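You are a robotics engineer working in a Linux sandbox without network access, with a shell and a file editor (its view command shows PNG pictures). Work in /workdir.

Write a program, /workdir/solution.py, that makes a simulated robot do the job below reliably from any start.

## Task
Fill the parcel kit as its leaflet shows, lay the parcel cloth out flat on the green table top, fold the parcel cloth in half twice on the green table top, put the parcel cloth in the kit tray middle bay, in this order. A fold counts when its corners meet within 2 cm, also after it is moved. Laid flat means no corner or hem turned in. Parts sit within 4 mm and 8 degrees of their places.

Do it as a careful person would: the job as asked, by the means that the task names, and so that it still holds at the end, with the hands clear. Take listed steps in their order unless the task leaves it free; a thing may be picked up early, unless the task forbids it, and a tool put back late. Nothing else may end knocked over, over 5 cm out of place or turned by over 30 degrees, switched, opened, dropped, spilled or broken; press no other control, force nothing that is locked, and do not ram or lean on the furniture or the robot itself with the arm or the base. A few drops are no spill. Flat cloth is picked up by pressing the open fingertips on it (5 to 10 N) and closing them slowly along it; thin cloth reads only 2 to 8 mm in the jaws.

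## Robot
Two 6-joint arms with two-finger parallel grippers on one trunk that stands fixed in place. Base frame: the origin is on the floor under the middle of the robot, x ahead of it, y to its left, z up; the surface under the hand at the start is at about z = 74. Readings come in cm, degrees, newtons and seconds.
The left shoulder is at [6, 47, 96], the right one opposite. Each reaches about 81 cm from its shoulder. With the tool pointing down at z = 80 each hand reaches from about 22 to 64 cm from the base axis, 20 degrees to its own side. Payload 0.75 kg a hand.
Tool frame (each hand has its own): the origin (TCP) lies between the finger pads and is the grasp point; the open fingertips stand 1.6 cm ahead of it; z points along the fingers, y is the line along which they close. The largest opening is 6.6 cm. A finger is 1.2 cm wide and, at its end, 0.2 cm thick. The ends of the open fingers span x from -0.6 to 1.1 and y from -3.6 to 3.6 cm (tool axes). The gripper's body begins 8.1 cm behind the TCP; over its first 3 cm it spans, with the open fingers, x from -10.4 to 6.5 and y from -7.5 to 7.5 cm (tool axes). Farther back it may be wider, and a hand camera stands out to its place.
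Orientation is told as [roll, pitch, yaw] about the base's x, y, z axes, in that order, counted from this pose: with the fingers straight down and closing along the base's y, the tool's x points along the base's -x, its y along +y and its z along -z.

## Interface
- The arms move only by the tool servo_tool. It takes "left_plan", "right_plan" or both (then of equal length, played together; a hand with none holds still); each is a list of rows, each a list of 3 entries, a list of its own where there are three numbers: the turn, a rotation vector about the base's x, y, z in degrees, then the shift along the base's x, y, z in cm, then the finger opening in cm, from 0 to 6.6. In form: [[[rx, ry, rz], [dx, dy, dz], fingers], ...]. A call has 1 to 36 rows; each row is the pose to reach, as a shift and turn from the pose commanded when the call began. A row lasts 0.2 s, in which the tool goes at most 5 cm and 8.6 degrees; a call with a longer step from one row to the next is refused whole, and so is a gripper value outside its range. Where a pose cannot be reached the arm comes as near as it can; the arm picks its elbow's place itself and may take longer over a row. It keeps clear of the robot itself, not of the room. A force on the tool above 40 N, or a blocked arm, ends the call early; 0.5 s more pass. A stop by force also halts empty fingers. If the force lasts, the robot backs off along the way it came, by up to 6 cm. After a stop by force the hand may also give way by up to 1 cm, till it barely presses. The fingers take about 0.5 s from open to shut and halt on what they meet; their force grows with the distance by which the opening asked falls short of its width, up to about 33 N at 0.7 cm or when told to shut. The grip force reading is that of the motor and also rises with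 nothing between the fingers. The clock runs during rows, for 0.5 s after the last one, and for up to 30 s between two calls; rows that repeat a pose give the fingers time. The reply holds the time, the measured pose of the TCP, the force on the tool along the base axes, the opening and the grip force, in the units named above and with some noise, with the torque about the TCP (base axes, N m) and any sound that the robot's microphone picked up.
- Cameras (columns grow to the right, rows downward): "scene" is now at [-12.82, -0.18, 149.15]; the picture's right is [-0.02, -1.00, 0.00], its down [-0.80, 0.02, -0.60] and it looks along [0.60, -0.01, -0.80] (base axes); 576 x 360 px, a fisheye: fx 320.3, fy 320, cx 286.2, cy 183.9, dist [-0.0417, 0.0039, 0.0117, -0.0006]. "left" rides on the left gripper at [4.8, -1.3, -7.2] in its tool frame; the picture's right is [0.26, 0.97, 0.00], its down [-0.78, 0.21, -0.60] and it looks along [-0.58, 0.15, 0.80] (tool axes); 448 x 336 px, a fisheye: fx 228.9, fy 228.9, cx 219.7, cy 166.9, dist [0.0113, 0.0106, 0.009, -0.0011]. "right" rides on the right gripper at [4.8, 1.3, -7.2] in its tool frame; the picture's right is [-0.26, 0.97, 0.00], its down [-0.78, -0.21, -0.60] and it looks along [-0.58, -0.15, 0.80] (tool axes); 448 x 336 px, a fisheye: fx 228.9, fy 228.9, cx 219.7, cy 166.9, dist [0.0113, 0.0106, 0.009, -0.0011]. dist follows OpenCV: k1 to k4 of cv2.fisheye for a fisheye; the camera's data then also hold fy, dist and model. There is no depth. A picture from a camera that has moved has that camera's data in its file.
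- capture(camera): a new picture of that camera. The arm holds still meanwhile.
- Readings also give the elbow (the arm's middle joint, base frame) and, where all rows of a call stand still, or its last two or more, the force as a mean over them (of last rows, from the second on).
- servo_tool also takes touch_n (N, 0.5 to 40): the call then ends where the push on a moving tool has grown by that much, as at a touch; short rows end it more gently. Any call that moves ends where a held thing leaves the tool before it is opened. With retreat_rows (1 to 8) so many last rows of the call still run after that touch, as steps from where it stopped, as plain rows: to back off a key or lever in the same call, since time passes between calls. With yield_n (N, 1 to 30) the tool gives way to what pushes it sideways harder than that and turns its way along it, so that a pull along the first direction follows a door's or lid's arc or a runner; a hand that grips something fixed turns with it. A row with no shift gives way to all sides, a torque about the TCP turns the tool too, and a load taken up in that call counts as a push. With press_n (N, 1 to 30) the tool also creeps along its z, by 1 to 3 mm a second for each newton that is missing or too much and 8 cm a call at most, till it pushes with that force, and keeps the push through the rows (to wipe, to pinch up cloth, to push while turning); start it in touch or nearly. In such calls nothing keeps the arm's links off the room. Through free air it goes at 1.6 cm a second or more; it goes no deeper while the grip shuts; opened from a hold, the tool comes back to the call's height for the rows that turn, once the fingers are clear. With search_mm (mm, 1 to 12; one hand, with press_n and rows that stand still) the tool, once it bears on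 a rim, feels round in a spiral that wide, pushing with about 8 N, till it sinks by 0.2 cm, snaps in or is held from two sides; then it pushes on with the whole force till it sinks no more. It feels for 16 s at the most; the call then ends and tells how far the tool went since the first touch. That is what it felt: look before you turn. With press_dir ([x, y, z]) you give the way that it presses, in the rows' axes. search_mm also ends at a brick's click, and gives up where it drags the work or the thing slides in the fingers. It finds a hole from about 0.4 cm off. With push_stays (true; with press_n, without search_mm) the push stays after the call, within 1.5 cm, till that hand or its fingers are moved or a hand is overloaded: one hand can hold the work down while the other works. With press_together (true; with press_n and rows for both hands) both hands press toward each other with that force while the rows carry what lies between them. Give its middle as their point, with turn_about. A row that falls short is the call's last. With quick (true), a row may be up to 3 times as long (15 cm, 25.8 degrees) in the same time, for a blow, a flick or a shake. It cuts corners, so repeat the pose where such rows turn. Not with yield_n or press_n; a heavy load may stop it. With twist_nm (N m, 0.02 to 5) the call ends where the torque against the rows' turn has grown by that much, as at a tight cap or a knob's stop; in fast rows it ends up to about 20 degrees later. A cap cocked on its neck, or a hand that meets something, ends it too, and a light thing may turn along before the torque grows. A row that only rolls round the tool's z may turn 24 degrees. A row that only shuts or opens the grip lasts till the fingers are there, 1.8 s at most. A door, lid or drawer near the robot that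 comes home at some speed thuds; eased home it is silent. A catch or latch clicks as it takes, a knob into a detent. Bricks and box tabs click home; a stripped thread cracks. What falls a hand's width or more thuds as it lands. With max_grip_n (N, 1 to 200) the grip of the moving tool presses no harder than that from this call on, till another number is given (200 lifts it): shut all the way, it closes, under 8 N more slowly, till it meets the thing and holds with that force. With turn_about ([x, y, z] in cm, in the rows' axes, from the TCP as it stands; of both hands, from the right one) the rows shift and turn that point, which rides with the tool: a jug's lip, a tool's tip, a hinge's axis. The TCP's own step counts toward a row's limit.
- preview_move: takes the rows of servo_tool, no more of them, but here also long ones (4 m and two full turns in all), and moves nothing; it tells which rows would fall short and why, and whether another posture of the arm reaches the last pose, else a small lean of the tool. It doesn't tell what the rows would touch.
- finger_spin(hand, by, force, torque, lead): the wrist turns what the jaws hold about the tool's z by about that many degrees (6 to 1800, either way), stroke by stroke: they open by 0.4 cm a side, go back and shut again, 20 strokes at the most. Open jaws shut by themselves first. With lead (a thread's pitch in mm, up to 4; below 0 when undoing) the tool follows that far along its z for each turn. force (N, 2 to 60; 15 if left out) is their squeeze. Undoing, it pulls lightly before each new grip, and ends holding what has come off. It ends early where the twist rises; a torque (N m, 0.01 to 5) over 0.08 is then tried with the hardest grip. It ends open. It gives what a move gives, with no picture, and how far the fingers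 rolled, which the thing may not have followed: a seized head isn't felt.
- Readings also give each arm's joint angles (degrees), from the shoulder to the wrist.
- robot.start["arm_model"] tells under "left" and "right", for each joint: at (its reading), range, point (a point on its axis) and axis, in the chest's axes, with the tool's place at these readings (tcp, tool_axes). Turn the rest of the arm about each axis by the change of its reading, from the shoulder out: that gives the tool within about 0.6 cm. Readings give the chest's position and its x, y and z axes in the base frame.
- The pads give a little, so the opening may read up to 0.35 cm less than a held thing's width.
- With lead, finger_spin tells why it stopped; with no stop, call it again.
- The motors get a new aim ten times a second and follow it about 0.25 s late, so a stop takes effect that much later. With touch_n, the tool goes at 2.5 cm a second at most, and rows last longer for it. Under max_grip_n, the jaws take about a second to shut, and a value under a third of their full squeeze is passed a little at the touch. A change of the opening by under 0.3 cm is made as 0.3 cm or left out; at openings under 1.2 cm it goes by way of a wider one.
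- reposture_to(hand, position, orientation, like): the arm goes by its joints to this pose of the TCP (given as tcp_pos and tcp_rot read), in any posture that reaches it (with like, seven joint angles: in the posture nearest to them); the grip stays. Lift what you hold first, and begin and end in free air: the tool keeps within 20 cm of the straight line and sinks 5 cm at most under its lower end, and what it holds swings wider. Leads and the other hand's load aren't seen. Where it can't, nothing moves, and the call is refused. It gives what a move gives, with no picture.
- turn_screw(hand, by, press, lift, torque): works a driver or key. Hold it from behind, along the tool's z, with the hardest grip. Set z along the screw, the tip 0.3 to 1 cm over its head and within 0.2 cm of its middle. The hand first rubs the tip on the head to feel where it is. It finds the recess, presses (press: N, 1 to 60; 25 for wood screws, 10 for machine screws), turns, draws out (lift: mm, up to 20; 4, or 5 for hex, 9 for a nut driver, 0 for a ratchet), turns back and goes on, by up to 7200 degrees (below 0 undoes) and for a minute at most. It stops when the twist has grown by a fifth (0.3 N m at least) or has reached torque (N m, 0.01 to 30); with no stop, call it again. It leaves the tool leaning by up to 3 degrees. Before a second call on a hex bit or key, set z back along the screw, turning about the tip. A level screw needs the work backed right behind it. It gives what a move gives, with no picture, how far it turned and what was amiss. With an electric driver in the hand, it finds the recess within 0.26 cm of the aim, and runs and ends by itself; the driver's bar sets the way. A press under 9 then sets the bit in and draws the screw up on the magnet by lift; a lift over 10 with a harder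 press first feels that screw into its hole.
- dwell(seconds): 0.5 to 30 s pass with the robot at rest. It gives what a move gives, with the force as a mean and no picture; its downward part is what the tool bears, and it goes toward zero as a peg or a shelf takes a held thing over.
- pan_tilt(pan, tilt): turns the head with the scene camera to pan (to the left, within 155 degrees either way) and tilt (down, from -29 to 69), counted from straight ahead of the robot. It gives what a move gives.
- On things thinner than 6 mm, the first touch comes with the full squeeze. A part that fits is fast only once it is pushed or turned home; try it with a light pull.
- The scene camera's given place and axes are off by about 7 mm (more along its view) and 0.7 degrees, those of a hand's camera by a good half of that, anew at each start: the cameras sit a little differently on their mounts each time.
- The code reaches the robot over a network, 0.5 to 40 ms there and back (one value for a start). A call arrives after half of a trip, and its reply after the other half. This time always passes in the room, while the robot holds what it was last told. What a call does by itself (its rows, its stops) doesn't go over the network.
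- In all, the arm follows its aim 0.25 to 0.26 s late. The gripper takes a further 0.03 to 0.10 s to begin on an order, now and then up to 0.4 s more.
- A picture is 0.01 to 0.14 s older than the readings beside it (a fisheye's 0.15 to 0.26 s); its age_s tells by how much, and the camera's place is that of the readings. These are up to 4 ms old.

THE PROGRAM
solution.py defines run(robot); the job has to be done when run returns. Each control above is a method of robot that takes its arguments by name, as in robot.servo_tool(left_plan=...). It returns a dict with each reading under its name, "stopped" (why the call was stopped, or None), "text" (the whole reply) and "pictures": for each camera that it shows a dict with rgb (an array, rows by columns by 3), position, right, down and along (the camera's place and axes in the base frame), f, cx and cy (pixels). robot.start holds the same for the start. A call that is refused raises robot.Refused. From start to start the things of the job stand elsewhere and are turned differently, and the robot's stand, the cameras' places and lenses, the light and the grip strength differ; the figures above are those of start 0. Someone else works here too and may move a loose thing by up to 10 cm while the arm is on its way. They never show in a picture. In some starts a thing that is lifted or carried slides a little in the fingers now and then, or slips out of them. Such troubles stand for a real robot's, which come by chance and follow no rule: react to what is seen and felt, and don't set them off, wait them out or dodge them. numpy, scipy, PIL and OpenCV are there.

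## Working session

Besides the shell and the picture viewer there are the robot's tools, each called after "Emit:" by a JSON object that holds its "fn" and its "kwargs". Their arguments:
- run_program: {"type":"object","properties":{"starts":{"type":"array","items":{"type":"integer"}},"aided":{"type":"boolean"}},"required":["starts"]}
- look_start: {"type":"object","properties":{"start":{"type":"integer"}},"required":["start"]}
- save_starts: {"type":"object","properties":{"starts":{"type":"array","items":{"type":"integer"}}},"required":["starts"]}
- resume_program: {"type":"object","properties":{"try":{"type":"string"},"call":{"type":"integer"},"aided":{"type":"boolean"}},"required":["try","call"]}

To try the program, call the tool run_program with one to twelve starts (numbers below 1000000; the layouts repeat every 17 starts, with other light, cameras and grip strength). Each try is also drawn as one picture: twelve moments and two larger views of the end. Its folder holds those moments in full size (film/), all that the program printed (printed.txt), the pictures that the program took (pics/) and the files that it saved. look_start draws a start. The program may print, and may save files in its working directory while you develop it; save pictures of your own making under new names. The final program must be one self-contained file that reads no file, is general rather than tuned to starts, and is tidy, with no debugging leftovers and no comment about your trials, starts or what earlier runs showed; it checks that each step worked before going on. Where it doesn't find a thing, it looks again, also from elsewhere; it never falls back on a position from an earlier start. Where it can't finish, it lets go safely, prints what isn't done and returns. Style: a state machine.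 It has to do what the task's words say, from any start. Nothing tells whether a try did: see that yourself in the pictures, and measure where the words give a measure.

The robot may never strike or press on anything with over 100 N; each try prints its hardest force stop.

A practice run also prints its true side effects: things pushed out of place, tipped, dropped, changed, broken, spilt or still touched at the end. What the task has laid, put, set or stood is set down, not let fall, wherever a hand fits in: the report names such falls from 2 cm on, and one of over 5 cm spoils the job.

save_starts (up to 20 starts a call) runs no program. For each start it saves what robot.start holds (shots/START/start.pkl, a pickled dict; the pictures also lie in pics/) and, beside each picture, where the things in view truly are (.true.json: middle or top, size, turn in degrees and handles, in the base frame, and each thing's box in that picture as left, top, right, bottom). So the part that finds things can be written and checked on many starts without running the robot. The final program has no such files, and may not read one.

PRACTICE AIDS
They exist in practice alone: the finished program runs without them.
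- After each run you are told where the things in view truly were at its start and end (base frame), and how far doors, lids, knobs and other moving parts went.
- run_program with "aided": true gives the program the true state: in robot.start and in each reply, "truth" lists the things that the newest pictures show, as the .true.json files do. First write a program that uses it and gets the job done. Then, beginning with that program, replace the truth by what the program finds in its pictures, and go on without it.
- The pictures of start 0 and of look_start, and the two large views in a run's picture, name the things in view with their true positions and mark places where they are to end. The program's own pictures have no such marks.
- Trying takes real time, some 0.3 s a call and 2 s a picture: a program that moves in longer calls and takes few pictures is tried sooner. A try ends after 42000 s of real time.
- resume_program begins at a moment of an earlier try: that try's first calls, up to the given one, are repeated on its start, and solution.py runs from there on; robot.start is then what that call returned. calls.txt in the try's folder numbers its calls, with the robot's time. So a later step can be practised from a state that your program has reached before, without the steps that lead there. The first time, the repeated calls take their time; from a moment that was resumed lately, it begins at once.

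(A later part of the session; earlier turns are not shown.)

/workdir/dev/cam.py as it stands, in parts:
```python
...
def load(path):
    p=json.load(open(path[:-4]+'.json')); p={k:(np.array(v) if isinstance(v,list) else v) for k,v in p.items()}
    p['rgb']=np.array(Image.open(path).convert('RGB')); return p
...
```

View /workdir/pics/a.png

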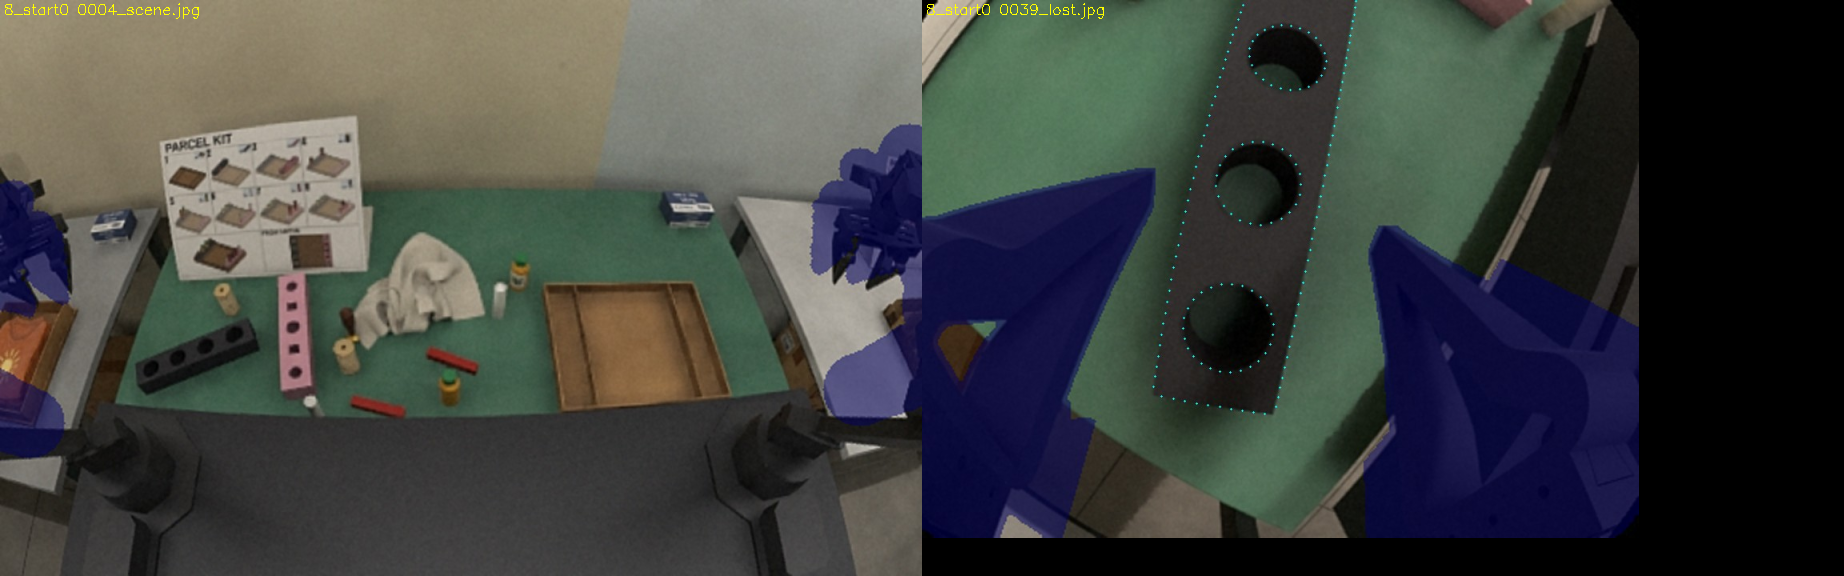

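```bash
cd /workdir && ls shots | tr '\n' ' '; ls shots/0 shots/0/pics; python3 - <<'E'
import json,glob
for s in range(17):
    ts={}
    for f in sorted(glob.glob(f'shots/{s}/pics/*.true.json')):
        d=json.load(open(f)); d=d if isinstance(d,list) else d.get('things',d)
        for t in d: ts[(t['name'],tuple(t.get('centre',t.get('top',[]))))]=t
    if s==0: print([t for t in ts.values() if t['name'] in('parcel cloth','wax stick','green table top')])
    g=lambda n:[k[1] for k in ts if k[0]==n]
    print(s,len(ts),'tray',g('kit tray'),'leaf',g('parcel kit leaflet'),'cloth',g('parcel cloth'),'tab',g('green table top'))
E
```

```text
0 1 10 11 12 13 14 15 16 2 3 4 5 6 7 8 9 shots/0:
pics
start.pkl

shots/0/pics:
000_left.json
000_left.png
000_left.true.json
000_right.json
000_right.png
000_right.true.json
000_scene.json
000_scene.png
000_scene.true.json
[{'name': 'wax stick', 'centre': [23.5, 11.9, 74.8], 'size': [1.6, 1.6, 9.0], 'yaw': -105.0, 'tilt': 90, 'foot_top_z': [74.0, 75.6], 'box': [223, 240, 258, 254]}, {'name': 'wax stick', 'centre': [32.1, -0.3, 74.8], 'size': [1.6, 1.6, 9.0], 'yaw': -114.0, 'tilt': 90, 'foot_top_z': [74.0, 75.6], 'box': [272, 211, 305, 229]}, {'name': 'parcel cloth', 'centre': [46.1, 7.1, 75.7], 'corners': [[62.8, 6.5, 74.1], [40.3, 18.6, 76.4], [35.1, 14.5, 74.1], [50.9, -5.0, 74.1]], 'top_z': 79.3, 'own_corners': [[35.1, 14.5, 74.1], [46.9, 14.5, 74.1], [61.2, 4.0, 74.1], [42.1, -6.3, 74.1]], 'lies_open': 0.32, 'box': [228, 139, 309, 211]}, {'name': 'green table top', 'top': [47.0, 0.0, 74.0], 'size': [128.0, 60.0], 'yaw': -90.0}]
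0 16 tray [(34.0, -33.0, 75.5)] leaf [(62.2, 37.2, 87.3)] cloth [(46.1, 7.1, 75.7)] tab [(47.0, 0.0, 74.0)]
1 15 tray [(39.0, -43.0, 75.5)] leaf [] cloth [(49.8, -8.8, 75.8)] tab [(52.0, -10.0, 74.0)]
2 16 tray [(34.0, -38.0, 75.5)] leaf [(61.5, 32.9, 87.3)] cloth [(47.6, -1.3, 75.6)] tab [(47.0, -5.0, 74.0)]
3 16 tray [(34.0, -48.0, 75.5)] leaf [(63.7, 20.5, 87.3)] cloth [(48.1, -9.7, 75.9)] tab [(47.0, -15.0, 74.0)]
4 16 tray [(39.0, -53.0, 75.5)] leaf [(68.7, 14.4, 87.3)] cloth [(53.4, -18.7, 75.8)] tab [(52.0, -20.0, 74.0)]
5 16 tray [(34.0, -48.0, 75.5)] leaf [(59.1, 18.5, 87.3)] cloth [(46.9, -6.4, 76.0)] tab [(47.0, -15.0, 74.0)]
6 15 tray [(39.0, -43.0, 75.5)] leaf [] cloth [(49.4, -9.0, 75.7)] tab [(52.0, -10.0, 74.0)]
7 15 tray [(34.0, -38.0, 75.5)] leaf [] cloth [(48.6, -4.1, 75.6)] tab [(47.0, -5.0, 74.0)]
8 16 tray [(39.0, -43.0, 75.5)] leaf [(64.7, 27.3, 87.3)] cloth [(52.0, -4.2, 75.8)] tab [(52.0, -10.0, 74.0)]
9 16 tray [(39.0, -43.0, 75.5)] leaf [(66.9, 23.3, 87.3)] cloth [(48.9, -4.5, 75.9)] tab [(52.0, -10.0, 74.0)]
10 16 tray [(34.0, -38.0, 75.5)] leaf [(64.6, 28.2, 87.3)] cloth [(46.1, -1.8, 75.7)] tab [(47.0, -5.0, 74.0)]
11 16 tray [(34.0, -43.0, 75.5)] leaf [(62.6, 28.1, 87.3)] cloth [(46.1, -7.1, 75.7)] tab [(47.0, -10.0, 74.0)]
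12 16 tray [(39.0, -43.0, 75.5)] leaf [(69.0, 31.0, 87.3)] cloth [(54.6, -5.9, 75.7)] tab [(52.0, -10.0, 74.0)]
13 16 tray [(34.0, -48.0, 75.5)] leaf [(62.7, 26.8, 87.3)] cloth [(49.3, -12.6, 75.8)] tab [(47.0, -15.0, 74.0)]
14 16 tray [(39.0, -43.0, 75.5)] leaf [(67.7, 24.4, 87.3)] cloth [(45.9, -5.6, 75.7)] tab [(52.0, -10.0, 74.0)]
15 15 tray [(34.0, -48.0, 75.5)] leaf [] cloth [(43.3, -11.6, 75.9)] tab [(47.0, -15.0, 74.0)]
16 16 tray [(39.0, -43.0, 75.5)] leaf [(68.6, 26.5, 87.3)] cloth [(50.7, -5.8, 75.7)] tab [(52.0, -10.0, 74.0)]
```

```bash
cd /workdir
cat dev/t8.py
```

```text
import sys,pickle; sys.path.insert(0,'/workdir/dev')
from lib import *
def grav(a,q):
    el,wr,T=a.chain(q);hand=apply(T,(-.5,0,-11))
    yaw=turn(2,a.sign*q[0]);fo=yaw@turn(1,q[1]+q[2])
    ax=[yaw[:,1],yaw[:,1],a.sign*fo[:,2],(fo@turn(2,a.sign*q[3]))[:,1],a.sign*T[:3,2]]
    pt=[a.shoulder,el,wr,wr,wr]
    ms=[(0,(a.shoulder+el)/2,.8),(1,(el+wr)/2,.73),(2,wr,.12),(4,hand,.75)]
    return np.r_[0,[sum(ax[i]@np.cross(c-pt[i],[0,0,-9.81*w]) for j,c,w in ms if j>=i)/100 for i in range(5)]]
def fit(a,rec,tag):
    rows=[];y=[];J=[]
    for (q0,c0),(q,c) in zip(rec,rec[1:]):
        C=a.fk(c);G=np.array([(a.ik(nudged(C,.01*e))[0]-c)/.01 for e in np.eye(6)]).T
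        s=np.sign(q-q0);g=grav(a,q)
        for j in range(6):
            if abs(q-q0)[j]>.3 and abs(c-c0)[j]>1.5:
                rows.append(np.r_[G[j],-s[j]*np.eye(6)[j],g[j]*np.eye(6)[j],-s[j]*abs(g[j])*np.eye(6)[j]]);y.append((q-c)[j]);J.append(j)
    A=np.array(rows);y=np.array(y);J=np.array(J)
    for n in (12,18,24):
        x=np.linalg.solve(A[:,:n].T@A[:,:n]+.003*np.eye(n),A[:,:n].T@y);r=y-A[:,:n]@x
        if n==18 or tag[0]==0: print(tag,n,'rms',np.array([r[J==j].std() for j in range(6)]),*x.reshape(-1,6))
for s in (0,7,10):
  L=pickle.load(open(f'/workdir/runs/003_start{s}/log.pkl','rb'));st=L[0]['st']
  for h in ('left','right'):
    a=Arm(h,st);rec=[]
    for e in L[1:]:
        if 'cmd' in e and h+'_tcp_pos' in e['st']: a.read(e['st']);rec.append((a.q,a.ik(pose(*e['cmd'][h]))[0]))
    fit(a,rec,(s,h))
print(grav(a,rec[0][0]),grav(a,rec[5][0]))
D=pickle.load(open('/workdir/runs/006_start0/D.pkl','rb'))
for k,h in enumerate(('left','right')):
    fit(Arm(h,st),[A[k][:2] for tag,t,A in D if tag!='dwell'],('D',h))
```

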